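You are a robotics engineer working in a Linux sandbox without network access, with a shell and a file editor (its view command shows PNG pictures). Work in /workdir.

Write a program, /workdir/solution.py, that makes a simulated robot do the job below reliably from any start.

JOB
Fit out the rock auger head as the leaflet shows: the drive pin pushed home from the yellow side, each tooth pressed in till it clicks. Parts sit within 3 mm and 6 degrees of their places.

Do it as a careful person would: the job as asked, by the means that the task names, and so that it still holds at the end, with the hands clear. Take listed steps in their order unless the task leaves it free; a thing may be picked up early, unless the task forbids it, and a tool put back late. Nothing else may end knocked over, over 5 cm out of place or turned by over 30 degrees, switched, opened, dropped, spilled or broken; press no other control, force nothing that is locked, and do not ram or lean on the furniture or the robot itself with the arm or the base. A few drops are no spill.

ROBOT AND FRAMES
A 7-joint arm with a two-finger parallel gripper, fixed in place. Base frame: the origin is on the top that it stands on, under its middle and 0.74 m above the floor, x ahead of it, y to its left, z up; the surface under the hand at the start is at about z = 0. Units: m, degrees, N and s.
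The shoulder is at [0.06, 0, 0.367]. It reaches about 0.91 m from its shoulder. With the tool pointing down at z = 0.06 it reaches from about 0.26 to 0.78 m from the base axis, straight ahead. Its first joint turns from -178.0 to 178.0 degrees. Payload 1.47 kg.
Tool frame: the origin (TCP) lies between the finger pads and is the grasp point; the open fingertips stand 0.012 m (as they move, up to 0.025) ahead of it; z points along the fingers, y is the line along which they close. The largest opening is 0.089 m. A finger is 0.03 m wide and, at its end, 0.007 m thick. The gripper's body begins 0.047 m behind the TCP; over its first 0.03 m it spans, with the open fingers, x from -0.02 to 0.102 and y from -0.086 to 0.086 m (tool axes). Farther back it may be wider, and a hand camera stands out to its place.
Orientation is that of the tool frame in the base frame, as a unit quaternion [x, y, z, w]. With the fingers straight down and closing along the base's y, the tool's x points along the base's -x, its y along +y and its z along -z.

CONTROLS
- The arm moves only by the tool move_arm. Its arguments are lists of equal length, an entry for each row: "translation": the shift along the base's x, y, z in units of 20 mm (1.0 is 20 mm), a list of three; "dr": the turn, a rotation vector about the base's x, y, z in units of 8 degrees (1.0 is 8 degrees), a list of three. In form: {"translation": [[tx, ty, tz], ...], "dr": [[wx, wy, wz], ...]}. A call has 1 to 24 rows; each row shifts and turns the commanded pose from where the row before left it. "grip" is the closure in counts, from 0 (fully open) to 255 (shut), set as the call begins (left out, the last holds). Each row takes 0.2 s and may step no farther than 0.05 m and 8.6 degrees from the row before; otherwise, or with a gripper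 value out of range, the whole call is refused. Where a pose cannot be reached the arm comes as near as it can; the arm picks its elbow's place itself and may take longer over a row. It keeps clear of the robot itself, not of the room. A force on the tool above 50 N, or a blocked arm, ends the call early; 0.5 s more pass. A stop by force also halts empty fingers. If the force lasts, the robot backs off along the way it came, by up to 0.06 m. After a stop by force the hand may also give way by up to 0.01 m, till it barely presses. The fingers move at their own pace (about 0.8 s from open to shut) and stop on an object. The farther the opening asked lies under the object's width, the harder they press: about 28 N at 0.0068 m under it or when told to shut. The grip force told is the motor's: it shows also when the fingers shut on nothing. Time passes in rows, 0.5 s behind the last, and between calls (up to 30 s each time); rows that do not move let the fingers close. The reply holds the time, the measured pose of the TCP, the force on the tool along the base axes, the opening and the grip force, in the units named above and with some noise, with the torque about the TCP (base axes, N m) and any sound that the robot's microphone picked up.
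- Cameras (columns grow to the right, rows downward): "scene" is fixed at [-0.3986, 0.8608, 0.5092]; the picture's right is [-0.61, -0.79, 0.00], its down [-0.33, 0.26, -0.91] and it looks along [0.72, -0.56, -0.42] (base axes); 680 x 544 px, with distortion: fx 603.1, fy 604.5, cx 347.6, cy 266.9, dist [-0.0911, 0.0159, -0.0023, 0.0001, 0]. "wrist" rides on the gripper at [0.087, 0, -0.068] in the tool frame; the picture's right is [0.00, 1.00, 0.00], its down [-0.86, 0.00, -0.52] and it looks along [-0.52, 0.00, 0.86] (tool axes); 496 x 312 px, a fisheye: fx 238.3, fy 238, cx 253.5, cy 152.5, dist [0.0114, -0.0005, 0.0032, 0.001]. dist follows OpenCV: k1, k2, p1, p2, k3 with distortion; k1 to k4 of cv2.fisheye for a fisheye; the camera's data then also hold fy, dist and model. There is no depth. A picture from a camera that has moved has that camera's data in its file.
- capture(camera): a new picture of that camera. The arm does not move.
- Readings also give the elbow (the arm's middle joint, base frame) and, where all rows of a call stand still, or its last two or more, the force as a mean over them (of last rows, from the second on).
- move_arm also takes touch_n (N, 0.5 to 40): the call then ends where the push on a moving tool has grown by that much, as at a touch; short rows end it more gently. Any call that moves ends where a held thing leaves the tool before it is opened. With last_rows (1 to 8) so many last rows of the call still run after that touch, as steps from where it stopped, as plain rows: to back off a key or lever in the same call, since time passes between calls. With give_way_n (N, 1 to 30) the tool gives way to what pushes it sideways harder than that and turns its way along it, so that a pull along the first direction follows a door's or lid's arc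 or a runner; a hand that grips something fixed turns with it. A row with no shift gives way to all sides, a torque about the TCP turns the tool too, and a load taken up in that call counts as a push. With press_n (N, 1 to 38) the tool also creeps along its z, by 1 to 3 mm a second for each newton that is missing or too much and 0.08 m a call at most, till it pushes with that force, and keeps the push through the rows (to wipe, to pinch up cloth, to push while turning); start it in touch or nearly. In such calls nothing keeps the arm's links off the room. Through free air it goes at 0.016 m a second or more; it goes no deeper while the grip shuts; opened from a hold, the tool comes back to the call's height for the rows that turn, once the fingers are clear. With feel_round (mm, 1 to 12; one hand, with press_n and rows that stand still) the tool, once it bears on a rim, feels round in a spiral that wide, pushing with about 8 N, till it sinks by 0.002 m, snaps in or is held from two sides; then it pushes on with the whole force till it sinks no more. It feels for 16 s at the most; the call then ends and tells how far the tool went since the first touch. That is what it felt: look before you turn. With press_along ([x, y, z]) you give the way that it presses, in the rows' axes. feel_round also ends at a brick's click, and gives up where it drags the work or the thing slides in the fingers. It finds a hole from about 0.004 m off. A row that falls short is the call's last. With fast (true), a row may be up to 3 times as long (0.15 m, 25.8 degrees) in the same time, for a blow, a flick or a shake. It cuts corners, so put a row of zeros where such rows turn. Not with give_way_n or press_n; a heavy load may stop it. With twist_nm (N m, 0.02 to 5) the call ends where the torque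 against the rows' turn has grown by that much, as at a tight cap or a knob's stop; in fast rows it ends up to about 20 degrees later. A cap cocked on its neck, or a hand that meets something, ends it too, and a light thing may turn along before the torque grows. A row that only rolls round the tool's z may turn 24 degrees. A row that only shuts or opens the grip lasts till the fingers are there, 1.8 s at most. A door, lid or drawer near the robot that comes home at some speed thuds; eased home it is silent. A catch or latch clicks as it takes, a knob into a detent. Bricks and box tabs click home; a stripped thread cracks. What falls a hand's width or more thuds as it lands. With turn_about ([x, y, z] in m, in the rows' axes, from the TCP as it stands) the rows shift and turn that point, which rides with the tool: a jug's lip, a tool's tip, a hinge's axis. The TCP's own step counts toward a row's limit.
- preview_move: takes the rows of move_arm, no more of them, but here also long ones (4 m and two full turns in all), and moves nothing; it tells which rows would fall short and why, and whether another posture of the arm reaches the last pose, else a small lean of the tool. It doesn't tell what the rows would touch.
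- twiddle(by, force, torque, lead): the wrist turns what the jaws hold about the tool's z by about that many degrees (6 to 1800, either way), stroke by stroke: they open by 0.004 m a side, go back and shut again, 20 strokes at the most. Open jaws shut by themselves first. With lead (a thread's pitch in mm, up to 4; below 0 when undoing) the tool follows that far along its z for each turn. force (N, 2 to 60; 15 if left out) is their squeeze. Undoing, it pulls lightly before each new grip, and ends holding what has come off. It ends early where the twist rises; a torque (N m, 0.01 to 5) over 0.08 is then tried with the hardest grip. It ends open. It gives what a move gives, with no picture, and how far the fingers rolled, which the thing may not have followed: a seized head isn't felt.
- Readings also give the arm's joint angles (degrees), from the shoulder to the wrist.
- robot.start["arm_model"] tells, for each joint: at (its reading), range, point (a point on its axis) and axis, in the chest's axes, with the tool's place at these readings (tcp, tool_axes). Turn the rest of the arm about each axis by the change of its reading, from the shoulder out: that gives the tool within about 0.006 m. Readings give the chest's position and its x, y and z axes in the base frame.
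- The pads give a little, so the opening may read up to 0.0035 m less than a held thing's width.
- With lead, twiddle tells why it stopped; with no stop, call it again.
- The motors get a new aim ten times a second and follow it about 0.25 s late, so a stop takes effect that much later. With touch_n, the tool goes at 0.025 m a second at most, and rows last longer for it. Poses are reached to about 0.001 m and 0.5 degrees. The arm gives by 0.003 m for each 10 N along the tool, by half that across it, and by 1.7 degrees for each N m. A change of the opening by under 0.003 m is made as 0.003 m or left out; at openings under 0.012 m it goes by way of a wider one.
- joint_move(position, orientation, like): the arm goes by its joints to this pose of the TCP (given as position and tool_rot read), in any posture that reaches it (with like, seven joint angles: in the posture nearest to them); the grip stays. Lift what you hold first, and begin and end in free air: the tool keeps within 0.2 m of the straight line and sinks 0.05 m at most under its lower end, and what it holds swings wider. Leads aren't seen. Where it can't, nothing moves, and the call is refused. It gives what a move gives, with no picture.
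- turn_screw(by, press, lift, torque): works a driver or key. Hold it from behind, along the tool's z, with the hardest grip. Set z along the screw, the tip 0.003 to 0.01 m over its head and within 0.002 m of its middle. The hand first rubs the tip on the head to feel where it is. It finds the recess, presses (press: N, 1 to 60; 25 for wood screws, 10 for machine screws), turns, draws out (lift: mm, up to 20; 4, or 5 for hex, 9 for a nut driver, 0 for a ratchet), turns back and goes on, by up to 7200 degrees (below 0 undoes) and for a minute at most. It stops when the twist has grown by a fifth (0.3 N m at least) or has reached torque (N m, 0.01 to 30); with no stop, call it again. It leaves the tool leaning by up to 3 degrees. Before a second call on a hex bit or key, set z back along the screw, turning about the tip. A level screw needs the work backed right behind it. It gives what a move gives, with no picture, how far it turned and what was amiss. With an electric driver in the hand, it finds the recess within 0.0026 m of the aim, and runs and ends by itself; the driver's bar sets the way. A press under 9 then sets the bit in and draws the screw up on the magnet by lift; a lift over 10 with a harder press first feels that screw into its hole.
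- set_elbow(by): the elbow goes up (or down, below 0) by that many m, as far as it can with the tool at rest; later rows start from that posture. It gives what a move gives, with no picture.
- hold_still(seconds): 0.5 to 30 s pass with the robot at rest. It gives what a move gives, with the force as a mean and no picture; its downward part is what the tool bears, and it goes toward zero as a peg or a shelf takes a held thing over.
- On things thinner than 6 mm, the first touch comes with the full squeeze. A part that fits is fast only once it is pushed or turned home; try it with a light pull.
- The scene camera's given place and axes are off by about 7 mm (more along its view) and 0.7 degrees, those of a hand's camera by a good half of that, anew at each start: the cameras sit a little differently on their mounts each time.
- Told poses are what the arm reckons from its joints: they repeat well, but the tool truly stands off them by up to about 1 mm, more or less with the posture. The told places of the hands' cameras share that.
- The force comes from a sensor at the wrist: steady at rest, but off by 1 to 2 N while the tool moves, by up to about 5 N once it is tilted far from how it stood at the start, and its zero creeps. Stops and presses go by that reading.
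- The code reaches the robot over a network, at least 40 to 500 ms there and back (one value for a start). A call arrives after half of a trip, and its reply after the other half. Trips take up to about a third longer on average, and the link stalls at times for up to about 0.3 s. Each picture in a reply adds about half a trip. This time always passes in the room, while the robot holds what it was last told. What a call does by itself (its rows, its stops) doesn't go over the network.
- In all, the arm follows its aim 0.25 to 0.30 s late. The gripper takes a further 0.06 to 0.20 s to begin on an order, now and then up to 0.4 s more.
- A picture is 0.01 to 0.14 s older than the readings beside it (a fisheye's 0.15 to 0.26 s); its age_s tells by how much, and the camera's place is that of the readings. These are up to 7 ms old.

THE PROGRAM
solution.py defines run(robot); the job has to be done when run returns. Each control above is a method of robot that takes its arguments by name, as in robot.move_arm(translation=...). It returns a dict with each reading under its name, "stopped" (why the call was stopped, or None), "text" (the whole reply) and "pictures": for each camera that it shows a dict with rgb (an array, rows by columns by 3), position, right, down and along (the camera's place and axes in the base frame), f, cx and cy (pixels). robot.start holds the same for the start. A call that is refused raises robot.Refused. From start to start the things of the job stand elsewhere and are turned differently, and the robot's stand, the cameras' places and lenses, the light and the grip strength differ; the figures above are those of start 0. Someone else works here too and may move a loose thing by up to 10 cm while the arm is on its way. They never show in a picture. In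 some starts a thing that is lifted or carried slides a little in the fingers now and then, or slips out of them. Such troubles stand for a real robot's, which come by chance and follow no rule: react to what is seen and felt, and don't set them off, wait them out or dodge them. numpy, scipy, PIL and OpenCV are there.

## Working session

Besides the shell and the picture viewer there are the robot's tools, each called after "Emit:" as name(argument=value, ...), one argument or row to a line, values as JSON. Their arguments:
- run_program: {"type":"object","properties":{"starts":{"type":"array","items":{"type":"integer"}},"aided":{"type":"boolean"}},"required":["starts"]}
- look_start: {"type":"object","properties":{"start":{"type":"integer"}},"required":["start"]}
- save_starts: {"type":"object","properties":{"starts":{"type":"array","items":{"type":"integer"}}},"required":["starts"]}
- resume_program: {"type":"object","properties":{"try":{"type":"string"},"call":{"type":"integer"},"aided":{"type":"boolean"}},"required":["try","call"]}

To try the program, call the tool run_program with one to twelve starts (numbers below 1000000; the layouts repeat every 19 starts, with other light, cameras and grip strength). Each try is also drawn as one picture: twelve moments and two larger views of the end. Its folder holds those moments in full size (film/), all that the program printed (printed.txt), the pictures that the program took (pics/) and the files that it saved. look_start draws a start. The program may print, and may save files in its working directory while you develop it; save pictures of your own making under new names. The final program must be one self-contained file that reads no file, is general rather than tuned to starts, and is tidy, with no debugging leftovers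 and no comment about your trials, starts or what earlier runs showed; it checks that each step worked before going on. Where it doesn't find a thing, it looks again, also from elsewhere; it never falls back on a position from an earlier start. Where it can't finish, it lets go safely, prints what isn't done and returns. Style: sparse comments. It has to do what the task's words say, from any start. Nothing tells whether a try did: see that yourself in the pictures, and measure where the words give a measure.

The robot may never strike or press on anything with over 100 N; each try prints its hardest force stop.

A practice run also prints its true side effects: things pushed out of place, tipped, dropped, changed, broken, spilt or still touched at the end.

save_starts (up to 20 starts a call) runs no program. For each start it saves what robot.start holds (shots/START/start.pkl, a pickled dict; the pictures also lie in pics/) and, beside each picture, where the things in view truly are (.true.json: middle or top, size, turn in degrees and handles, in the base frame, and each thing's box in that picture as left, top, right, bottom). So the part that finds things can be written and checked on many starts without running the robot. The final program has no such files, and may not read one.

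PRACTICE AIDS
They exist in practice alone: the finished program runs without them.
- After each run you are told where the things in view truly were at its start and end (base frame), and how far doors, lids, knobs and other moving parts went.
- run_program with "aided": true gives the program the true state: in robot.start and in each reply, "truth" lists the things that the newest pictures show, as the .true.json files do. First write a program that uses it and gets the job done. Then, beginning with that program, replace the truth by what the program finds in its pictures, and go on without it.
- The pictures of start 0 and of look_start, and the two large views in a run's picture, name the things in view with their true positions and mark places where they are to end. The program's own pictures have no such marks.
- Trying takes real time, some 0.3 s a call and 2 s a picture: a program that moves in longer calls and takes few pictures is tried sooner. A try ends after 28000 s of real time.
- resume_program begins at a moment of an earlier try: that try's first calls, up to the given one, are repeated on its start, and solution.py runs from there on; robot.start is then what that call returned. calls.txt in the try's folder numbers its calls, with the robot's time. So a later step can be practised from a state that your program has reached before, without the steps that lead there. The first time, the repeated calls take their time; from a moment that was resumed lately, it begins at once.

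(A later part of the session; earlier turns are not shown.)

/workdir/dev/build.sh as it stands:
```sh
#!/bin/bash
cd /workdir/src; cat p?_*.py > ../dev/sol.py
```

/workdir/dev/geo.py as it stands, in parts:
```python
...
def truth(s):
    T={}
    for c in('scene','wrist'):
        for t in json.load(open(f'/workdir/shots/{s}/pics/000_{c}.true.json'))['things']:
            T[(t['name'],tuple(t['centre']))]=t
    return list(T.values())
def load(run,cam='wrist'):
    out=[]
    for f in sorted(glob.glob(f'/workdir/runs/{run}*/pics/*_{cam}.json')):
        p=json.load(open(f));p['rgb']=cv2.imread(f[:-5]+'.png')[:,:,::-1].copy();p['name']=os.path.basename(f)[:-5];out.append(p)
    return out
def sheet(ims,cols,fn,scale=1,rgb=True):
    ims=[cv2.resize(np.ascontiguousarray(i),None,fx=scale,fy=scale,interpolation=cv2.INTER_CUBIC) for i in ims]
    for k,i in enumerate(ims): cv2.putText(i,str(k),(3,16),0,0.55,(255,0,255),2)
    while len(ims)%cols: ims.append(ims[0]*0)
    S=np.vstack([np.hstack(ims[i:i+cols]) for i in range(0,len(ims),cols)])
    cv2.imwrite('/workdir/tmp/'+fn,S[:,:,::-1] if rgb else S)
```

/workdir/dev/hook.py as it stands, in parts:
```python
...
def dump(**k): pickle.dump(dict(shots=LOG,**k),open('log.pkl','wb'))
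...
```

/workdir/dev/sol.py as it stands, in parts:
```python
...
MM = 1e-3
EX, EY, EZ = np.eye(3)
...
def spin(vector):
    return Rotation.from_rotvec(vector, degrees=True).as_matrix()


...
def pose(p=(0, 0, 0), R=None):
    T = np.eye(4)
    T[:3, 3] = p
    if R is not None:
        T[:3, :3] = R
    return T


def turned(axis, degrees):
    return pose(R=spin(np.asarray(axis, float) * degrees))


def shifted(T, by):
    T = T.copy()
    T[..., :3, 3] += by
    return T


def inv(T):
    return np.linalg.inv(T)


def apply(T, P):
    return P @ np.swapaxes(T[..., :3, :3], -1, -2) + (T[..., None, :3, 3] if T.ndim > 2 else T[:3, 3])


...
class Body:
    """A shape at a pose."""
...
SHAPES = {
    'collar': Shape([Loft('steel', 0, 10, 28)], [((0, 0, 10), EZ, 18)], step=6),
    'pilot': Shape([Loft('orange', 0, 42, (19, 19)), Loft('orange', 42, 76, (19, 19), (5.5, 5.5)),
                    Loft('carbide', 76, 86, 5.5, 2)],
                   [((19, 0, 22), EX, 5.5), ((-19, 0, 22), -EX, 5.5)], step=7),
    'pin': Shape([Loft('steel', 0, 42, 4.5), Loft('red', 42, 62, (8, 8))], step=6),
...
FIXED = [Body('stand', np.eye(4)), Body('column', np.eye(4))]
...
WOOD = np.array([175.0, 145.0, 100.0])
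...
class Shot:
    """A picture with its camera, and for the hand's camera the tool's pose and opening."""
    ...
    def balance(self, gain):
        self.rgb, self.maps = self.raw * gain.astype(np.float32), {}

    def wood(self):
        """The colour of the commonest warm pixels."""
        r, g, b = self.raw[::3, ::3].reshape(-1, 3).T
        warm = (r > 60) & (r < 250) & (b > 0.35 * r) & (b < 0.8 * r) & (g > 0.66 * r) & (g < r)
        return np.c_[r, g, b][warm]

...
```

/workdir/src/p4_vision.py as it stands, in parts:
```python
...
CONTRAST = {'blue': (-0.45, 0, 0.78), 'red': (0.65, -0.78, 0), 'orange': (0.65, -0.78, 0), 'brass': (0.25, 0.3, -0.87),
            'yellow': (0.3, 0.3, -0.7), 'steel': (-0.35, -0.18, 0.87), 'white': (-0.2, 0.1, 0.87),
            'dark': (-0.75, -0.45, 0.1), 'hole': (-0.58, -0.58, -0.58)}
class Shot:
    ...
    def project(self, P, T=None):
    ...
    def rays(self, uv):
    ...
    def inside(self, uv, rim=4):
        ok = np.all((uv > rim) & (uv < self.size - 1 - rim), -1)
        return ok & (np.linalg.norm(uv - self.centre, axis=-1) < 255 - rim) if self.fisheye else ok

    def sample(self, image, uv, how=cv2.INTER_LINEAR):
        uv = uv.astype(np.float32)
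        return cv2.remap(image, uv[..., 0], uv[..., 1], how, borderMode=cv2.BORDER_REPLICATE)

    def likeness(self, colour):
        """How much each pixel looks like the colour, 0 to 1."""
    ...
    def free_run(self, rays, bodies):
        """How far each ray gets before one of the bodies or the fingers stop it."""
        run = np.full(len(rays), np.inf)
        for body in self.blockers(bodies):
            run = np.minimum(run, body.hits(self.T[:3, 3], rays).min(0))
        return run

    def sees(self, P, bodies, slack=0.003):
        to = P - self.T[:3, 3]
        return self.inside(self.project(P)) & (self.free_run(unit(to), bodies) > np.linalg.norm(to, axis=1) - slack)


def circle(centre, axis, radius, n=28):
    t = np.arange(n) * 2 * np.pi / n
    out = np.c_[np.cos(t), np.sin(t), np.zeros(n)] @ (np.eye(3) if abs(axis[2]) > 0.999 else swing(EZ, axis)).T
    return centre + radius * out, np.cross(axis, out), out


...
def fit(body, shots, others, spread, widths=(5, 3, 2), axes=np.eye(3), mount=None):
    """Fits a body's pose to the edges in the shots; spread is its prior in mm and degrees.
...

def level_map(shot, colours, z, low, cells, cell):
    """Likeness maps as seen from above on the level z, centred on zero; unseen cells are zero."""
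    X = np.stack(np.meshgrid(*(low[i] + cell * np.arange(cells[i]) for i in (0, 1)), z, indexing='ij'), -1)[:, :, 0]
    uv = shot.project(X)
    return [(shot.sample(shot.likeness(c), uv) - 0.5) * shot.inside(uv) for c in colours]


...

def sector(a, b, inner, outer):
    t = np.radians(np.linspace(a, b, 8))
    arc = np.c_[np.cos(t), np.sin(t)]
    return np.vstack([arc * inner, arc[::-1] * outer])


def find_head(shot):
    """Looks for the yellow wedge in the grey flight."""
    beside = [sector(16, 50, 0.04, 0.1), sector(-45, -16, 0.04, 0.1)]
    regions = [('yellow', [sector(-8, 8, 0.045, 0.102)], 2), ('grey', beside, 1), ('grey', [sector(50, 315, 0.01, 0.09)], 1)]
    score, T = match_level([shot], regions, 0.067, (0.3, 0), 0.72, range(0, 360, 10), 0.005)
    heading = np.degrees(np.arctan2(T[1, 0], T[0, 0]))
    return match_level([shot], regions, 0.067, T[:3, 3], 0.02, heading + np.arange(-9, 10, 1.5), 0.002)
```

Emit:
run_program(
  starts=[5,6,7,8,12,14,15,18],
)

```text
start 5: the program ran to its end; ended at 32 s after 21 calls; force stops 0; side effects: none; picture: runs/008_start5/film.png
truly, at the start (base frame, m): wear sleeve middle [0.778, 0.194, 0.019], turned -53.0 degrees; wear sleeve middle [0.533, 0.246, 0.019], turned -174.0 degrees; wear sleeve middle [0.602, 0.162, 0.019], turned 71.0 degrees; wear sleeve middle [0.703, 0.311, 0.019], turned -60.0 degrees; wear collar middle [0.425, 0.377, 0.005], turned -116.0 degrees; pilot point middle [0.277, 0.275, 0.043], turned 88.0 degrees; drive pin middle [0.24, 0.368, 0.007], turned 165.0 degrees; bullet tooth middle [0.39, 0.465, 0.014], turned 99.0 degrees; bullet tooth middle [0.094, 0.389, 0.014], turned 37.0 degrees; bullet tooth middle [0.563, 0.301, 0.014], turned 99.0 degrees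; bullet tooth middle [0.297, 0.112, 0.014], turned -31.0 degrees
truly, at the end (base frame, m): wear sleeve middle [0.778, 0.194, 0.019], turned -53.0 degrees; wear sleeve middle [0.533, 0.246, 0.019], turned -174.0 degrees; wear sleeve middle [0.602, 0.162, 0.019], turned 71.0 degrees; wear sleeve middle [0.703, 0.311, 0.019], turned -60.0 degrees; wear collar middle [0.425, 0.377, 0.005], turned -116.0 degrees; pilot point middle [0.277, 0.275, 0.043], turned 88.0 degrees; drive pin middle [0.24, 0.368, 0.007], turned 165.0 degrees; bullet tooth middle [0.39, 0.465, 0.014], turned 99.0 degrees; bullet tooth middle [0.094, 0.389, 0.014], turned 37.0 degrees; bullet tooth middle [0.563, 0.301, 0.014], turned 99.0 degrees; bullet tooth middle [0.297, 0.112, 0.014], turned -31.0 degrees; leaflet middle [0.456, -0.047, 0.133], turned -177.0 degrees
head [399.66 239.5    0.  ] 89.75246915008469 fix [ 1.47 -0.52 -3.11] [-0.2   0.41 -0.18]

start 6: the program ran to its end; ended at 33 s after 22 calls; force stops 0; side effects: none; picture: runs/008_start6/film.png
truly, at the start (base frame, m): wear sleeve middle [0.708, 0.327, 0.019], turned 141.0 degrees; wear sleeve middle [0.375, 0.211, 0.019], turned 62.0 degrees; wear sleeve middle [0.427, 0.336, 0.019], turned 37.0 degrees; wear sleeve middle [0.465, 0.242, 0.019], turned 34.0 degrees; wear collar middle [0.333, 0.31, 0.005], turned 124.0 degrees; pilot point middle [0.285, 0.16, 0.043], turned 5.0 degrees; drive pin middle [0.247, 0.044, 0.007], turned -157.0 degrees; bullet tooth middle [0.372, -0.077, 0.014], turned -91.0 degrees; bullet tooth middle [0.341, 0.108, 0.014], turned 69.0 degrees; bullet tooth middle [0.633, 0.125, 0.014], turned 2.0 degrees; bullet tooth middle [0.228, -0.266, 0.014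], turned 44.0 degrees
truly, at the end (base frame, m): wear sleeve middle [0.708, 0.327, 0.019], turned 141.0 degrees; wear sleeve middle [0.375, 0.211, 0.019], turned 62.0 degrees; wear sleeve middle [0.427, 0.336, 0.019], turned 37.0 degrees; wear sleeve middle [0.465, 0.242, 0.019], turned 34.0 degrees; wear collar middle [0.333, 0.31, 0.005], turned 124.0 degrees; pilot point middle [0.285, 0.16, 0.043], turned 5.0 degrees; drive pin middle [0.247, 0.044, 0.007], turned -157.0 degrees; bullet tooth middle [0.372, -0.077, 0.014], turned -91.0 degrees; bullet tooth middle [0.341, 0.108, 0.014], turned 69.0 degrees; bullet tooth middle [0.633, 0.125, 0.014], turned 2.0 degrees; bullet tooth middle [0.228, -0.266, 0.014], turned 44.0 degrees; leaflet middle [0.606, -0.219, 0.133], turned -140.0 degrees
head [467.86  27.61   0.  ] 134.89906444709476 fix [2.61 0.3  5.84] [-0.07  0.15 -0.12]

start 7: the program ran to its end; ended at 31 s after 22 calls; force stops 0; side effects: none; picture: runs/008_start7/film.png
truly, at the start (base frame, m): wear sleeve middle [0.574, -0.261, 0.019], turned -6.0 degrees; wear sleeve middle [0.502, -0.191, 0.019], turned -29.0 degrees; wear sleeve middle [0.537, -0.401, 0.019], turned -30.0 degrees; wear sleeve middle [0.583, -0.204, 0.019], turned 77.0 degrees; wear collar middle [0.69, -0.093, 0.005], turned -31.0 degrees; pilot point middle [0.223, -0.442, 0.043], turned 146.0 degrees; drive pin middle [0.314, -0.098, 0.007], turned -170.0 degrees; bullet tooth middle [0.431, -0.078, 0.014], turned -111.0 degrees; bullet tooth middle [0.12, -0.194, 0.014], turned 100.0 degrees; bullet tooth middle [0.258, -0.346, 0.014], turned -177.0 degrees; bullet tooth middle [0.031, -0.32, 0.014], turned -174.0 degrees
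truly, at the end (base frame, m): wear sleeve middle [0.574, -0.261, 0.019], turned -6.0 degrees; wear sleeve middle [0.502, -0.191, 0.019], turned -29.0 degrees; wear sleeve middle [0.537, -0.401, 0.019], turned -30.0 degrees; wear sleeve middle [0.583, -0.204, 0.019], turned 77.0 degrees; wear collar middle [0.69, -0.093, 0.005], turned -31.0 degrees; pilot point middle [0.223, -0.442, 0.043], turned 146.0 degrees; drive pin middle [0.314, -0.098, 0.007], turned -170.0 degrees; bullet tooth middle [0.431, -0.078, 0.014], turned -111.0 degrees; bullet tooth middle [0.12, -0.194, 0.014], turned 100.0 degrees; bullet tooth middle [0.258, -0.346, 0.014], turned -177.0 degrees; bullet tooth middle [0.031, -0.32, 0.014], turned -174.0 degrees; leaflet middle [0.53, -0.562, 0.133], turned 176.0 degrees
head [ 399.5  -309.86    0.  ] 89.8848528638951 fix [-2.22 -2.93  6.28] [0.18 0.38 0.14]

start 8: the program ran to its end; ended at 34 s after 22 calls; force stops 0; side effects: none; picture: runs/008_start8/film.png
truly, at the start (base frame, m): wear sleeve middle [0.727, 0.328, 0.019], turned 71.0 degrees; wear sleeve middle [0.692, 0.256, 0.019], turned 4.0 degrees; wear sleeve middle [0.69, 0.171, 0.019], turned 39.0 degrees; wear sleeve middle [0.575, 0.349, 0.019], turned 143.0 degrees; wear collar middle [0.599, 0.268, 0.005], turned 56.0 degrees; pilot point middle [0.461, 0.265, 0.043], turned -136.0 degrees; drive pin middle [0.335, 0.187, 0.007], turned -129.0 degrees; bullet tooth middle [0.363, 0.047, 0.013], turned 58.0 degrees; bullet tooth middle [0.398, 0.015, 0.013], turned 88.0 degrees; bullet tooth middle [0.385, 0.201, 0.014], turned -122.0 degrees; bullet tooth middle [0.292, 0.084, 0.014], turned -97.0 degrees
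truly, at the end (base frame, m): wear sleeve middle [0.727, 0.328, 0.019], turned 71.0 degrees; wear sleeve middle [0.692, 0.256, 0.019], turned 4.0 degrees; wear sleeve middle [0.69, 0.171, 0.019], turned 39.0 degrees; wear sleeve middle [0.575, 0.349, 0.019], turned 143.0 degrees; wear collar middle [0.599, 0.268, 0.005], turned 56.0 degrees; pilot point middle [0.461, 0.265, 0.043], turned -136.0 degrees; drive pin middle [0.335, 0.187, 0.007], turned -129.0 degrees; bullet tooth middle [0.363, 0.047, 0.013], turned 58.0 degrees; bullet tooth middle [0.398, 0.015, 0.013], turned 88.0 degrees; bullet tooth middle [0.385, 0.201, 0.014], turned -122.0 degrees; bullet tooth middle [0.292, 0.084, 0.014], turned -97.0 degrees; leaflet middle [0.805, -0.021, 0.133], turned -135.0 degrees
head [536.78  98.65   0.  ] 135.44044605227467 fix [-0.02 -1.3   4.26] [-0.07  0.63  0.1 ]

start 12: the program ran to its end; ended at 37 s after 22 calls; force stops 0; side effects: none; picture: runs/008_start12/film.png
truly, at the start (base frame, m): wear sleeve middle [0.509, -0.245, 0.019], turned 140.0 degrees; wear sleeve middle [0.618, 0.072, 0.019], turned -44.0 degrees; wear sleeve middle [0.64, -0.256, 0.019], turned -67.0 degrees; wear sleeve middle [0.778, -0.015, 0.019], turned -144.0 degrees; wear collar middle [0.645, -0.14, 0.005], turned 137.0 degrees; pilot point middle [0.302, -0.175, 0.043], turned 51.0 degrees; drive pin middle [0.459, 0.097, 0.007], turned 155.0 degrees; bullet tooth middle [0.258, 0.191, 0.014], turned -31.0 degrees; bullet tooth middle [0.557, 0.029, 0.014], turned 28.0 degrees; bullet tooth middle [0.369, 0.03, 0.013], turned -57.0 degrees; bullet tooth middle [0.381, 0.177, 0.014], turned 129.0 degrees
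truly, at the end (base frame, m): wear sleeve middle [0.509, -0.245, 0.019], turned 140.0 degrees; wear sleeve middle [0.618, 0.072, 0.019], turned -44.0 degrees; wear sleeve middle [0.64, -0.256, 0.019], turned -67.0 degrees; wear sleeve middle [0.778, -0.015, 0.019], turned -144.0 degrees; wear collar middle [0.645, -0.14, 0.005], turned 137.0 degrees; pilot point middle [0.302, -0.175, 0.043], turned 51.0 degrees; drive pin middle [0.459, 0.097, 0.007], turned 155.0 degrees; bullet tooth middle [0.258, 0.191, 0.014], turned -31.0 degrees; bullet tooth middle [0.557, 0.029, 0.014], turned 28.0 degrees; bullet tooth middle [0.369, 0.03, 0.013], turned -57.0 degrees; bullet tooth middle [0.381, 0.177, 0.014], turned 129.0 degrees; leaflet middle [0.27, -0.344, 0.133], turned 137.0 degrees
head [ 452.73 -113.82    0.  ] 45.356946794561814 fix [-1.3   0.5  -6.09] [ 0.25 -0.01 -0.51]

start 14: the program ran to its end; ended at 32 s after 21 calls; force stops 0; side effects: none; picture: runs/008_start14/film.png
truly, at the start (base frame, m): wear sleeve middle [0.147, 0.725, 0.019], turned -74.0 degrees; wear sleeve middle [0.238, 0.331, 0.019], turned 127.0 degrees; wear sleeve middle [0.151, 0.447, 0.019], turned -118.0 degrees; wear sleeve middle [0.343, 0.709, 0.019], turned 124.0 degrees; wear collar middle [0.246, 0.628, 0.005], turned -27.0 degrees; pilot point middle [0.439, 0.314, 0.043], turned -32.0 degrees; drive pin middle [0.145, 0.316, 0.007], turned -52.0 degrees; bullet tooth middle [0.054, 0.432, 0.014], turned -55.0 degrees; bullet tooth middle [0.457, 0.211, 0.014], turned -154.0 degrees; bullet tooth middle [0.359, 0.307, 0.014], turned -70.0 degrees; bullet tooth middle [0.355, 0.068, 0.014], turned 111.0 degrees; leaflet middle [0.604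, 0.407, 0.133], turned -90.0 degrees
truly, at the end (base frame, m): wear sleeve middle [0.147, 0.725, 0.019], turned -74.0 degrees; wear sleeve middle [0.238, 0.331, 0.019], turned 127.0 degrees; wear sleeve middle [0.151, 0.447, 0.019], turned -118.0 degrees; wear sleeve middle [0.343, 0.709, 0.019], turned 124.0 degrees; wear collar middle [0.246, 0.628, 0.005], turned -27.0 degrees; pilot point middle [0.439, 0.314, 0.043], turned -32.0 degrees; drive pin middle [0.145, 0.316, 0.007], turned -52.0 degrees; bullet tooth middle [0.054, 0.432, 0.014], turned -55.0 degrees; bullet tooth middle [0.457, 0.211, 0.014], turned -154.0 degrees; bullet tooth middle [0.359, 0.307, 0.014], turned -70.0 degrees; bullet tooth middle [0.355, 0.068, 0.014], turned 111.0 degrees; leaflet middle [0.604, 0.407, 0.133], turned -90.0 degrees
head [309.43 449.26   0.  ] 179.78999295532694 fix [-0.73 -4.08  2.39] [0.   0.33 0.19]

start 15: the program ran to its end; ended at 40 s after 22 calls; force stops 0; side effects: none; picture: runs/008_start15/film.png
truly, at the start (base frame, m): wear sleeve middle [0.552, 0.444, 0.019], turned 42.0 degrees; wear sleeve middle [0.429, 0.4, 0.019], turned 140.0 degrees; wear sleeve middle [0.665, 0.137, 0.019], turned 72.0 degrees; wear sleeve middle [0.529, 0.334, 0.019], turned 128.0 degrees; wear collar middle [0.679, 0.319, 0.005], turned 116.0 degrees; pilot point middle [0.286, 0.104, 0.043], turned 81.0 degrees; drive pin middle [0.355, 0.198, 0.007], turned -155.0 degrees; bullet tooth middle [0.487, -0.097, 0.014], turned -71.0 degrees; bullet tooth middle [0.469, 0.028, 0.014], turned -21.0 degrees; bullet tooth middle [0.347, 0.31, 0.014], turned 44.0 degrees; bullet tooth middle [0.455, 0.282, 0.014], turned 26.0 degrees
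truly, at the end (base frame, m): wear sleeve middle [0.552, 0.444, 0.019], turned 42.0 degrees; wear sleeve middle [0.429, 0.4, 0.019], turned 140.0 degrees; wear sleeve middle [0.665, 0.137, 0.019], turned 72.0 degrees; wear sleeve middle [0.529, 0.334, 0.019], turned 128.0 degrees; wear collar middle [0.679, 0.319, 0.005], turned 116.0 degrees; pilot point middle [0.286, 0.104, 0.043], turned 81.0 degrees; drive pin middle [0.355, 0.198, 0.007], turned -155.0 degrees; bullet tooth middle [0.487, -0.097, 0.014], turned -71.0 degrees; bullet tooth middle [0.469, 0.028, 0.014], turned -21.0 degrees; bullet tooth middle [0.347, 0.31, 0.014], turned 44.0 degrees; bullet tooth middle [0.455, 0.282, 0.014], turned 26.0 degrees; leaflet middle [0.773, 0.031, 0.133], turned -135.0 degrees
head [537.9  170.02   0.  ] 134.95067141002684 fix [-0.88 -0.22 -4.3 ] [ 0.17 -0.06 -0.23]

start 18: the program ran to its end; ended at 33 s after 22 calls; force stops 0; side effects: none; picture: runs/008_start18/film.png
truly, at the start (base frame, m): wear sleeve middle [0.363, 0.732, 0.019], turned -68.0 degrees; wear sleeve middle [0.159, 0.656, 0.019], turned 106.0 degrees; wear sleeve middle [0.223, 0.686, 0.019], turned 100.0 degrees; wear sleeve middle [0.368, 0.644, 0.019], turned -80.0 degrees; wear collar middle [0.074, 0.756, 0.005], turned -168.0 degrees; pilot point middle [0.409, 0.407, 0.043], turned -6.0 degrees; drive pin middle [0.124, 0.421, 0.007], turned -111.0 degrees; bullet tooth middle [0.122, 0.508, 0.014], turned -111.0 degrees; bullet tooth middle [0.328, 0.102, 0.014], turned -59.0 degrees; bullet tooth middle [0.023, 0.436, 0.014], turned -129.0 degrees; bullet tooth middle [0.451, 0.313, 0.014], turned 36.0 degrees; leaflet middle [0.6, 0.561, 0.133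], turned -88.0 degrees
truly, at the end (base frame, m): wear sleeve middle [0.363, 0.732, 0.019], turned -68.0 degrees; wear sleeve middle [0.159, 0.656, 0.019], turned 106.0 degrees; wear sleeve middle [0.223, 0.686, 0.019], turned 100.0 degrees; wear sleeve middle [0.368, 0.644, 0.019], turned -80.0 degrees; wear collar middle [0.074, 0.756, 0.005], turned -168.0 degrees; pilot point middle [0.409, 0.407, 0.043], turned -6.0 degrees; drive pin middle [0.124, 0.421, 0.007], turned -111.0 degrees; bullet tooth middle [0.122, 0.508, 0.014], turned -111.0 degrees; bullet tooth middle [0.328, 0.102, 0.014], turned -59.0 degrees; bullet tooth middle [0.023, 0.436, 0.014], turned -129.0 degrees; bullet tooth middle [0.451, 0.313, 0.014], turned 36.0 degrees; leaflet middle [0.6, 0.561, 0.133], turned -88.0 degrees
head [311.25 499.37   0.  ] 179.95760375041257 fix [ 2.97  0.7  -1.85] [0.14 0.09 0.15]
```

View /workdir/start0/pics/000_scene.png

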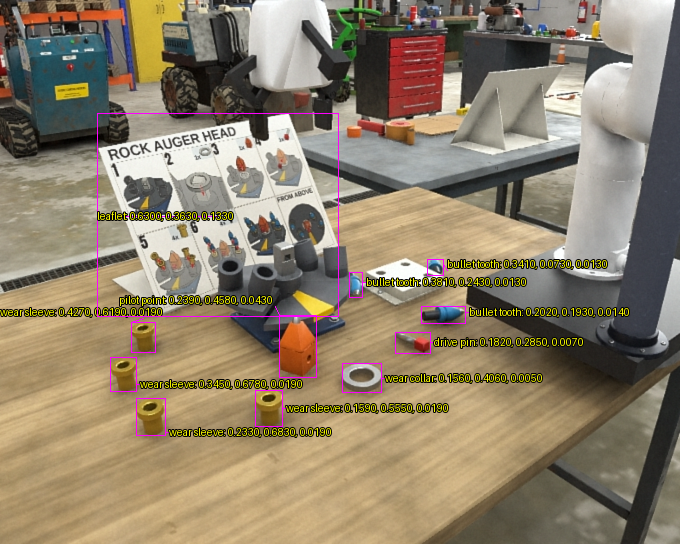

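```bash
cd /workdir/dev; cat > data.py <<'E'
import sys,pickle,glob,numpy as np,cv2
sys.path.insert(0,'/workdir/dev')
import geo
from sol import *
np.set_printoptions(precision=2,suppress=True,linewidth=200)
def rundir(L,pre=('006','007','008')):
    return [d for p in pre for d in glob.glob(f'/workdir/runs/{p}_start{L}')][0]
def lens(d):
    import json
    return json.load(open(sorted(glob.glob(d+'/pics/*_wrist.json'))[-1]))
def mkshot(s,cam,fix=None,gain=None):
    p=dict(cam);p['rgb']=s['raw'];sh=Shot(p,s['tool'],s['opening'])
    sh.raw=s['raw'].astype(np.float32);sh.told=s['told'];sh.T=s['T'] if fix is None else s['told']@fix
    g=s['gain'] if gain is None else gain
    sh.balance(g if g is not None else WOOD/np.median(sh.wood(),0));return sh
def survey(L):
    d=rundir(L);log=pickle.load(open(d+'/log.pkl','rb'));cam=lens(d)
    g=log['shots'][-1]['gain']
    return [mkshot(s,cam,log['fix'],g) for s in log['shots']],Body('head',log['head'])
KIND={'wear sleeve':'sleeve','wear collar':'collar','pilot point':'pilot','drive pin':'pin','bullet tooth':'tooth','leaflet':'leaflet'}
def truths(L):
    return [(KIND.get(t['name'],t['name']),np.array(t['centre']),t) for t in geo.truth(L)]
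def u8(sh): return np.clip(sh.rgb,0,255).astype(np.uint8)
E
./build.sh; python -c "
from data import *
print(truths(0)[0]); print([ (k,len([1 for t in truths(k)])) for k in range(19)])
ims=[]
for L in (5,12,18):
    sh,h=survey(L); ims+=[u8(s) for s in sh[:3]]
geo.sheet(ims,3,'a.png')
"
```

```text
('sleeve', array([0.16, 0.56, 0.02]), {'name': 'wear sleeve', 'centre': [0.159, 0.555, 0.019], 'size': [0.034, 0.034, 0.037], 'yaw': 27.0, 'tilt': 0, 'foot_top_z': [0.0, 0.037], 'box': [318, 5, 344, 29]})
[(0, 12), (1, 12), (2, 12), (3, 11), (4, 11), (5, 11), (6, 11), (7, 11), (8, 11), (9, 10), (10, 11), (11, 12), (12, 11), (13, 11), (14, 12), (15, 11), (16, 12), (17, 11), (18, 12)]
```

View /workdir/tmp/a.png

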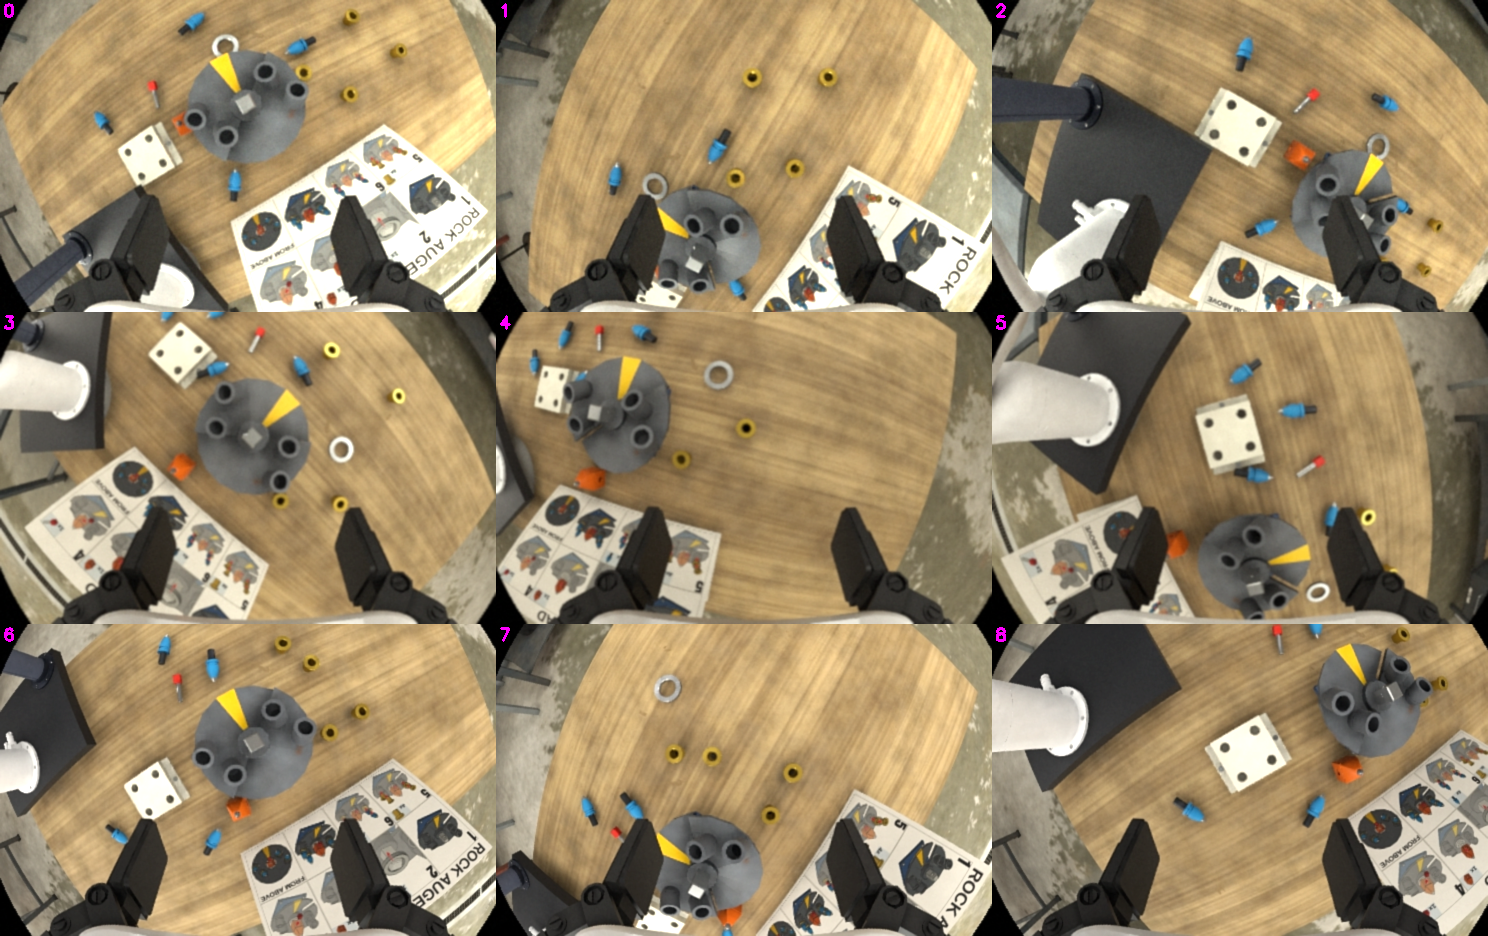

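```bash
cd /workdir/src; cat > p5_finding.py <<'E'
# ---------------------------------------------------------------- finding the things

# For each part: its main colour, that colour's height when at rest, and the radii of its patch as seen from above.
PATCHES = {'collar': ('steel', 8, 17, 28), 'pilot': ('orange', 35, 0, 22), 'pin': ('red', 10, 0, 10),
           'sleeve': ('brass', 28, 0, 17), 'tooth': ('blue', 15, 0, 17)}
# How a part can rest on a level top (tilt and roll), the usual way first.
RESTS = {'collar': [(0, 0)], 'pilot': [(0, 0), (90, 0), (90, 90)], 'pin': [(86, 0), (180, 0)],
         'sleeve': [(0, 0), (180, 0), (79, 0)], 'tooth': [(93, 0), (0, 0)]}
COUNTS = {'collar': 1, 'pilot': 1, 'pin': 1, 'sleeve': 4, 'tooth': 4}


def rectangle(x0, x1, y0, y1):
    return np.array([[x0, y0], [x1, y0], [x1, y1], [x0, y1]]) * MM


def heading_of(T):
    return np.degrees(np.arctan2(T[1, 0], T[0, 0]))


def find_leaflet(shots, head):
    around = [rectangle(4, 30, -230, 230), rectangle(-30, 4, 216, 250), rectangle(-30, 4, -250, -216)]
    regions = [('white', [rectangle(-25, -2, -205, 205)], 2), ('white', [rectangle(-25, -2, y, y + 30) for y in (-208, 178)], 1),
               ('white', around[:1], -2), ('white', around[1:], -1)]
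    score, T = match_level(shots, [head], regions, 0.005, apply(head.T, -0.18 * EX), 0.14, heading_of(head.T) + np.arange(-30, 31, 2))
    return score, Body('leaflet', fit(Body('leaflet', T), shots, [head] + FIXED, [8, 8, 0, 0, 0, 2], (6, 4, 2))[0])


def find_block(shots, others):
    holes = [rectangle(x - 5, x + 5, y - 5, y + 5) for x in (-31, 31) for y in (-31, 31)]
    regions = [('white', [rectangle(-48, 48, -18, 18), rectangle(-18, 18, -48, 48)], 2), ('white', holes, -1),
               ('steel', [rectangle(-45, 45, y, y + 10) for y in (-64, 54)], 0.5),
               ('steel', [rectangle(x, x + 12, -45, 45) for x in (-68, 56)], -1)]
    score, T = match_level(shots, others, regions, 0.024, others[0].T[:3, 3], 0.45, range(0, 180, 5))
    return score, Body('block', fit(Body('block', T), shots, others + FIXED, [5, 5, 0, 0, 0, 3], (4, 2))[0])


def resting(kind, tilt, roll):
    """A part at rest on the level z = 0, with its middle over the origin."""
    T, shape = turned(EY, tilt) @ turned(EZ, roll), SHAPES[kind]
    return shifted(T, -np.r_[apply(T, shape.middle)[:2], apply(T, shape.corners)[:, 2].min()])


def spots(kind, shots, others, centre, reach, floor=0.0, cell=0.003):
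    """Places where a patch of the part's colour and size shows, the best first."""
    colour, z, inner, outer = PATCHES[kind]
    cells = 2 * int(reach / cell) + 1
    low = np.array(centre[:2]) - cell * (cells // 2)
    seen = level_map(shots, others, [colour], floor + z * MM, low, cells, cell)[0]
    r = np.hypot(*np.mgrid[-14:15, -14:15]) * cell / MM
    patch, rim = (r >= inner) & (r <= outer), (r < inner - 3) | ((r > outer + 4) & (r < outer + 12))
    score = cv2.filter2D(seen, -1, patch / patch.sum() - rim / rim.sum())
    peaks = np.argwhere((score >= cv2.dilate(score, np.ones((7, 7)))) & (score > 0.17))
    return [np.r_[low + cell * i, floor] for i in sorted(peaks, key=lambda i: -score[tuple(i)])[:COUNTS[kind] + 4]]


class Window:
    """The piece of a picture round one place, for comparing with drawings of a part."""

    def __init__(self, shot, kind, place, others, play):
        self.shot, self.key = shot, PATCHES[kind][0]
        distance = np.linalg.norm(place - shot.T[:3, 3])
        scale = 1.15 * shot.focal[0] / distance
        self.play, self.rim = int(play * scale) + 1, int(0.006 * scale) + 1
        self.half = int(SHAPES[kind].radius * scale) + self.rim + 1
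        self.uv = shot.project(place).round()
        span = np.arange(-self.half - self.play, self.half + self.play + 1)
        uv = self.uv + np.stack(np.meshgrid(span, span), -1)
        self.clear = shot.inside(uv)
        if self.clear.any():
            self.clear[self.clear] = shot.free_run(shot.rays(uv[self.clear]), others) > distance - 0.005
        self.clear = cv2.erode(self.clear.astype(np.float32), np.ones((3, 3)))
        colours = {piece.colour for piece in SHAPES[kind].lofts} & set(CONTRAST)
        self.maps = {c: shot.sample(shot.likeness(c), uv) * self.clear for c in colours}

    def compare(self, body, shifts):
        """Agreement and seen share of the body when it is shifted in each of these ways."""
        shot, n = self.shot, 2 * self.half + 1
        origin, eye = shot.project(body.middle), apply(inv(body.T), shot.T[:3, 3])
        layers = [(p.colour, p.corners) for p in sorted(body.shape.lofts, key=lambda p: -abs(p.z.mean() - eye[2]))]
        layers += [('hole', circle(c, a, r)[0]) for c, a, r in body.shape.holes if (eye - c) @ a > 0]
        names, label = ['', 'hole', 'carbide'] + list(self.maps), np.zeros((n, n), np.uint8)
        for colour, points in layers:
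            hull = cv2.convexHull(((shot.project(apply(body.T, points)) - origin + self.half) * 16).astype(np.int32))
            cv2.fillConvexPoly(label, hull, names.index(colour), shift=4)
        main = (label == names.index(self.key)).astype(np.uint8)
        rim = (cv2.dilate(main, np.ones((2 * self.rim + 1,) * 2)) > main) & ((label != 1) | (body.kind == 'collar'))
        own = {c: (label == names.index(c)) * np.float32(1 if c == self.key else 0.6) for c in self.maps}
        area = sum(own.values())
        agree = sum(cv2.matchTemplate(self.maps[c], 2 * w - (c == self.key) * rim.astype(np.float32), cv2.TM_CCORR)
                    for c, w in own.items())
        seen = cv2.matchTemplate(self.clear, area, cv2.TM_CCORR)
        uv = shot.project(body.middle + shifts)[None] - self.uv + self.play
        return [shot.sample(m / (area.sum() + 1), uv)[0] for m in (agree - seen, seen)]


def agreement(body, windows, shifts=np.zeros((1, 3))):
    agree, seen = np.sum([w.compare(body, shifts) for w in windows] + [np.zeros((2, len(shifts)))], 0)
    return agree / (seen + 0.15), seen


def windows_on(kind, place, shots, others, play):
    windows = [Window(shot, kind, place, others, play) for shot in shots if shot.inside(shot.project(place), -15)]
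    return [w for w in windows if w.clear.any()]


def recognise(kind, spot, shots, others):
    """The resting pose near the spot that suits the pictures best."""
    windows = windows_on(kind, spot + PATCHES[kind][1] * MM * EZ, shots, others, 0.03)
    shifts = np.array(list(itertools.product(*[np.arange(-0.021, 0.022, 0.0015)] * 2, [0])))
    best = (-1, None, 0)
    for k, (tilt, roll) in enumerate(RESTS[kind]):
        headings = range(0, 360, 12) if tilt % 180 else range(0, 180, 10) if kind in ('pilot', 'pin') else [0]
        for heading in headings:
            T = pose(spot) @ turned(EZ, heading) @ resting(kind, tilt, roll)
            score = agreement(Body(kind, T), windows, shifts)[0] - 0.04 * (k > 0)
            if score.max() > best[0]:
                best = (score.max(), shifted(T, shifts[score.argmax()]), k)
    if best[0] < 0:
        return None
    part = Body(kind, best[1])
    part.T, part.share, part.count, _ = fit(part, shots, others, [3, 3, 0, 0, 0, 6], (3, 2, 1.5))
    part.score, part.seen = (v[0] for v in agreement(part, windows))
    part.rest = best[2]
    return part
E
python - <<'E'
import re
p='/workdir/src/p4_vision.py';s=open(p).read()
a=s.index('def level_map');b=s.index('def sector')
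s=s[:a]+'''def level_map(shots, others, colours, z, low, cells, cell):
    """Likeness maps of the level z as seen from above, centred on zero; unseen cells are zero."""
    X = np.stack(np.meshgrid(*(low[i] + cell * np.arange(cells) for i in (0, 1)), z, indexing='ij'), -1)[:, :, 0]
    maps, cover = np.zeros((len(colours), cells, cells)), np.full((cells, cells), 0.01)
    for shot in shots:
        uv = shot.project(X)
        steep = (shot.T[2, 3] - z) / np.linalg.norm(X - shot.T[:3, 3], axis=2)
        weight = shot.sample(shot.unhidden(others), uv / 2) * shot.inside(uv) * steep ** 2
        maps += [(shot.sample(shot.likeness(c), uv) - 0.5) * weight for c in colours]
        cover += weight
    return (maps / cover).astype(np.float32)


def match_level(shots, others, regions, z, centre, reach, headings, cell=0.004):
    """The place and heading at which flat regions (colour, polygons, weight) suit the pictures best."""
    half = int(max(np.linalg.norm(p, axis=1).max() for _, polygons, _ in regions for p in polygons) / cell) + 1
    cells = 2 * (int(reach / cell) + half) + 1
    low = np.array(centre[:2]) - cell * (cells // 2)
    maps = level_map(shots, others, [r[0] for r in regions], z, low, cells, cell)
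    best = (-np.inf, None)
    for heading in headings:
        R, score = spin(EZ * heading), 0
        for (_, polygons, weight), seen in zip(regions, maps):
            stamp = np.zeros((2 * half + 1,) * 2, np.float32)
            for polygon in polygons:
                corners = (np.asarray(polygon) @ R[:2, :2].T / cell + half)[:, ::-1]
                cv2.fillPoly(stamp, [np.round(corners * 16).astype(np.int32)], 1, shift=4)
            score = score + cv2.matchTemplate(seen, stamp * (2 * weight / stamp.sum()), cv2.TM_CCORR)
        i = np.unravel_index(score.argmax(), score.shape)
        if score[i] > best[0]:
            best = (score[i], pose([*(low + cell * (np.array(i) + half)), 0], R))
    return best[0] / sum(abs(r[2]) for r in regions), best[1]


'''+s[b:]
s=s.replace("match_level([shot], regions","match_level([shot], [], regions")
s=s.replace('''    def sees(self, P''','''    def unhidden(self, bodies):
        """Marks, at half size, the pixels that show none of the bodies, the robot's stand or the fingers."""
        key = tuple(b.T.tobytes() for b in bodies)
        if key not in self.maps:
            uv = np.stack(np.meshgrid(*(np.arange(0, n, 2) for n in self.size)), -1)
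            free = np.isinf(self.free_run(self.rays(uv.reshape(-1, 2)), bodies + FIXED)).reshape(uv.shape[:2])
            self.maps[key] = cv2.erode(free.astype(np.float32), np.ones((3, 3)))
        return self.maps[key]

    def sees(self, P''')
open(p,'w').write(s)
E
cd ../dev; ./build.sh; cat > t_fix.py <<'E'
from data import *
import time
out={}
for L in range(19):
    sh,h=survey(L);t=time.time()
    s,lf=find_leaflet(sh,h);s2,bl=find_block(sh,[h,lf])
    tr=[t for t in truths(L) if t[0]=='leaflet']
    H=inv(h.T);rel=H@lf.T;rb=H@bl.T
    e=apply(inv(lf.T),tr[0][1])*1e3 if tr else None
    print(L,'leaf %.2f'%s,rel[:2,3]*1e3,'%.1f'%heading_of(rel),'truth in leaf frame',e,'block %.2f'%s2,rb[:2,3]*1e3,'%.1f'%heading_of(rb),'%.1fs'%(time.time()-t))
    out[L]=(lf.T,bl.T)
pickle.dump(out,open('fix.pkl','wb'))
E
python t_fix.py
```

```text
0 leaf 0.80 [-176.62   48.69] 7.0 truth in leaf frame [-94.92   0.63 133.  ] block 0.83 [ 19.32 243.89] -179.8 0.5s
1 leaf 0.80 [-194.9    38.72] -3.3 truth in leaf frame [-94.2    1.13 133.  ] block 0.81 [ 18.98 243.36] 0.4 0.5s
2 leaf 0.83 [-191.07   18.87] 3.9 truth in leaf frame [-92.61  -0.98 133.  ] block 0.79 [ 19.28 244.27] -179.7 0.5s
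3 leaf 0.82 [-186.13  -38.98] 7.3 truth in leaf frame None block 0.82 [ 19.51 244.36] 0.2 0.5s
4 leaf 0.83 [-189.04  -64.99] -4.1 truth in leaf frame None block 0.78 [ 19.37 244.41] -179.8 0.5s
5 leaf 0.87 [-192.71  -51.82] 3.2 truth in leaf frame None block 0.82 [ 19.54 244.33] 0.2 0.5s
6 leaf 0.87 [-180.47   64.69] -4.8 truth in leaf frame None block 0.79 [ 19.07 244.17] 0.2 0.5s
7 leaf 0.78 [-157.92 -136.1 ] -4.4 truth in leaf frame None block 0.80 [ 19.12 244.08] 0.3 0.5s
8 leaf 0.80 [-179.87 -106.04] 0.0 truth in leaf frame None block 0.82 [ 19.49 244.39] 0.1 0.5s
9 leaf 0.85 [-195.94   -3.96] -4.0 truth in leaf frame None block 0.81 [ 19.49 244.54] -179.8 0.5s
10 leaf 0.75 [-184.27   55.84] 0.7 truth in leaf frame None block 0.78 [ 19.31 244.15] -179.8 0.5s
11 leaf 0.85 [-199.46   -8.6 ] 0.7 truth in leaf frame [-93.98   0.57 133.  ] block 0.82 [ 19.25 243.89] -179.8 0.5s
12 leaf 0.78 [-197.24  -31.32] 1.9 truth in leaf frame None block 0.78 [ 19.43 243.92] 0.2 0.5s
13 leaf 0.54 [-120.22  -73.07] -3.7 truth in leaf frame None block 0.81 [ 19.23 244.44] -179.8 0.5s
14 leaf 0.81 [-199.54   40.85] 0.3 truth in leaf frame [-95.18   0.88 133.  ] block 0.82 [ 19.26 244.55] -179.8 0.5s
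15 leaf 0.84 [-169.78  -70.36] 0.3 truth in leaf frame None block 0.80 [ 19.45 244.25] 0.2 0.5s
16 leaf 0.82 [-174.28   -4.59] -10.5 truth in leaf frame [-93.56   1.42 133.  ] block 0.82 [ 19.57 244.18] 0.2 0.5s
17 leaf 0.71 [-149.34  101.63] 8.4 truth in leaf frame None block 0.84 [ 19.16 244.57] -179.7 0.5s
18 leaf 0.77 [-196.31  -59.46] 1.9 truth in leaf frame [-92.42   0.73 133.  ] block 0.83 [ 19.42 244.72] -180.0 0.6s
```

```bash
cd /workdir/dev; cat >> data.py <<'E'
def draw(im,sh,body,col=(0,255,0),k=1,off=(0,0)):
    for p in body.shape.lofts:
        lo,hi=p.rings
        segs=[(r[i-1],r[i]) for r in (lo,hi) for i in range(len(lo))]+([] if p.round else list(zip(lo,hi)))
        for a,b in segs:
            uv=(sh.project(apply(body.T,np.linspace(a,b,2 if p.round else 8)))-off+.5)*k-.5
            cv2.polylines(im,[(uv*16).astype(np.int32)],False,col,1,cv2.LINE_AA,shift=4)
    return im
E
python -c "
from data import *
F=pickle.load(open('fix.pkl','rb'));ims=[]
for L in (13,17):
    sh,h=survey(L); ims+=[draw(u8(s),s,Body('leaflet',F[L][0])) for s in sh[:3]]
geo.sheet(ims,3,'a.png')
"
```

```text
(no output)
```

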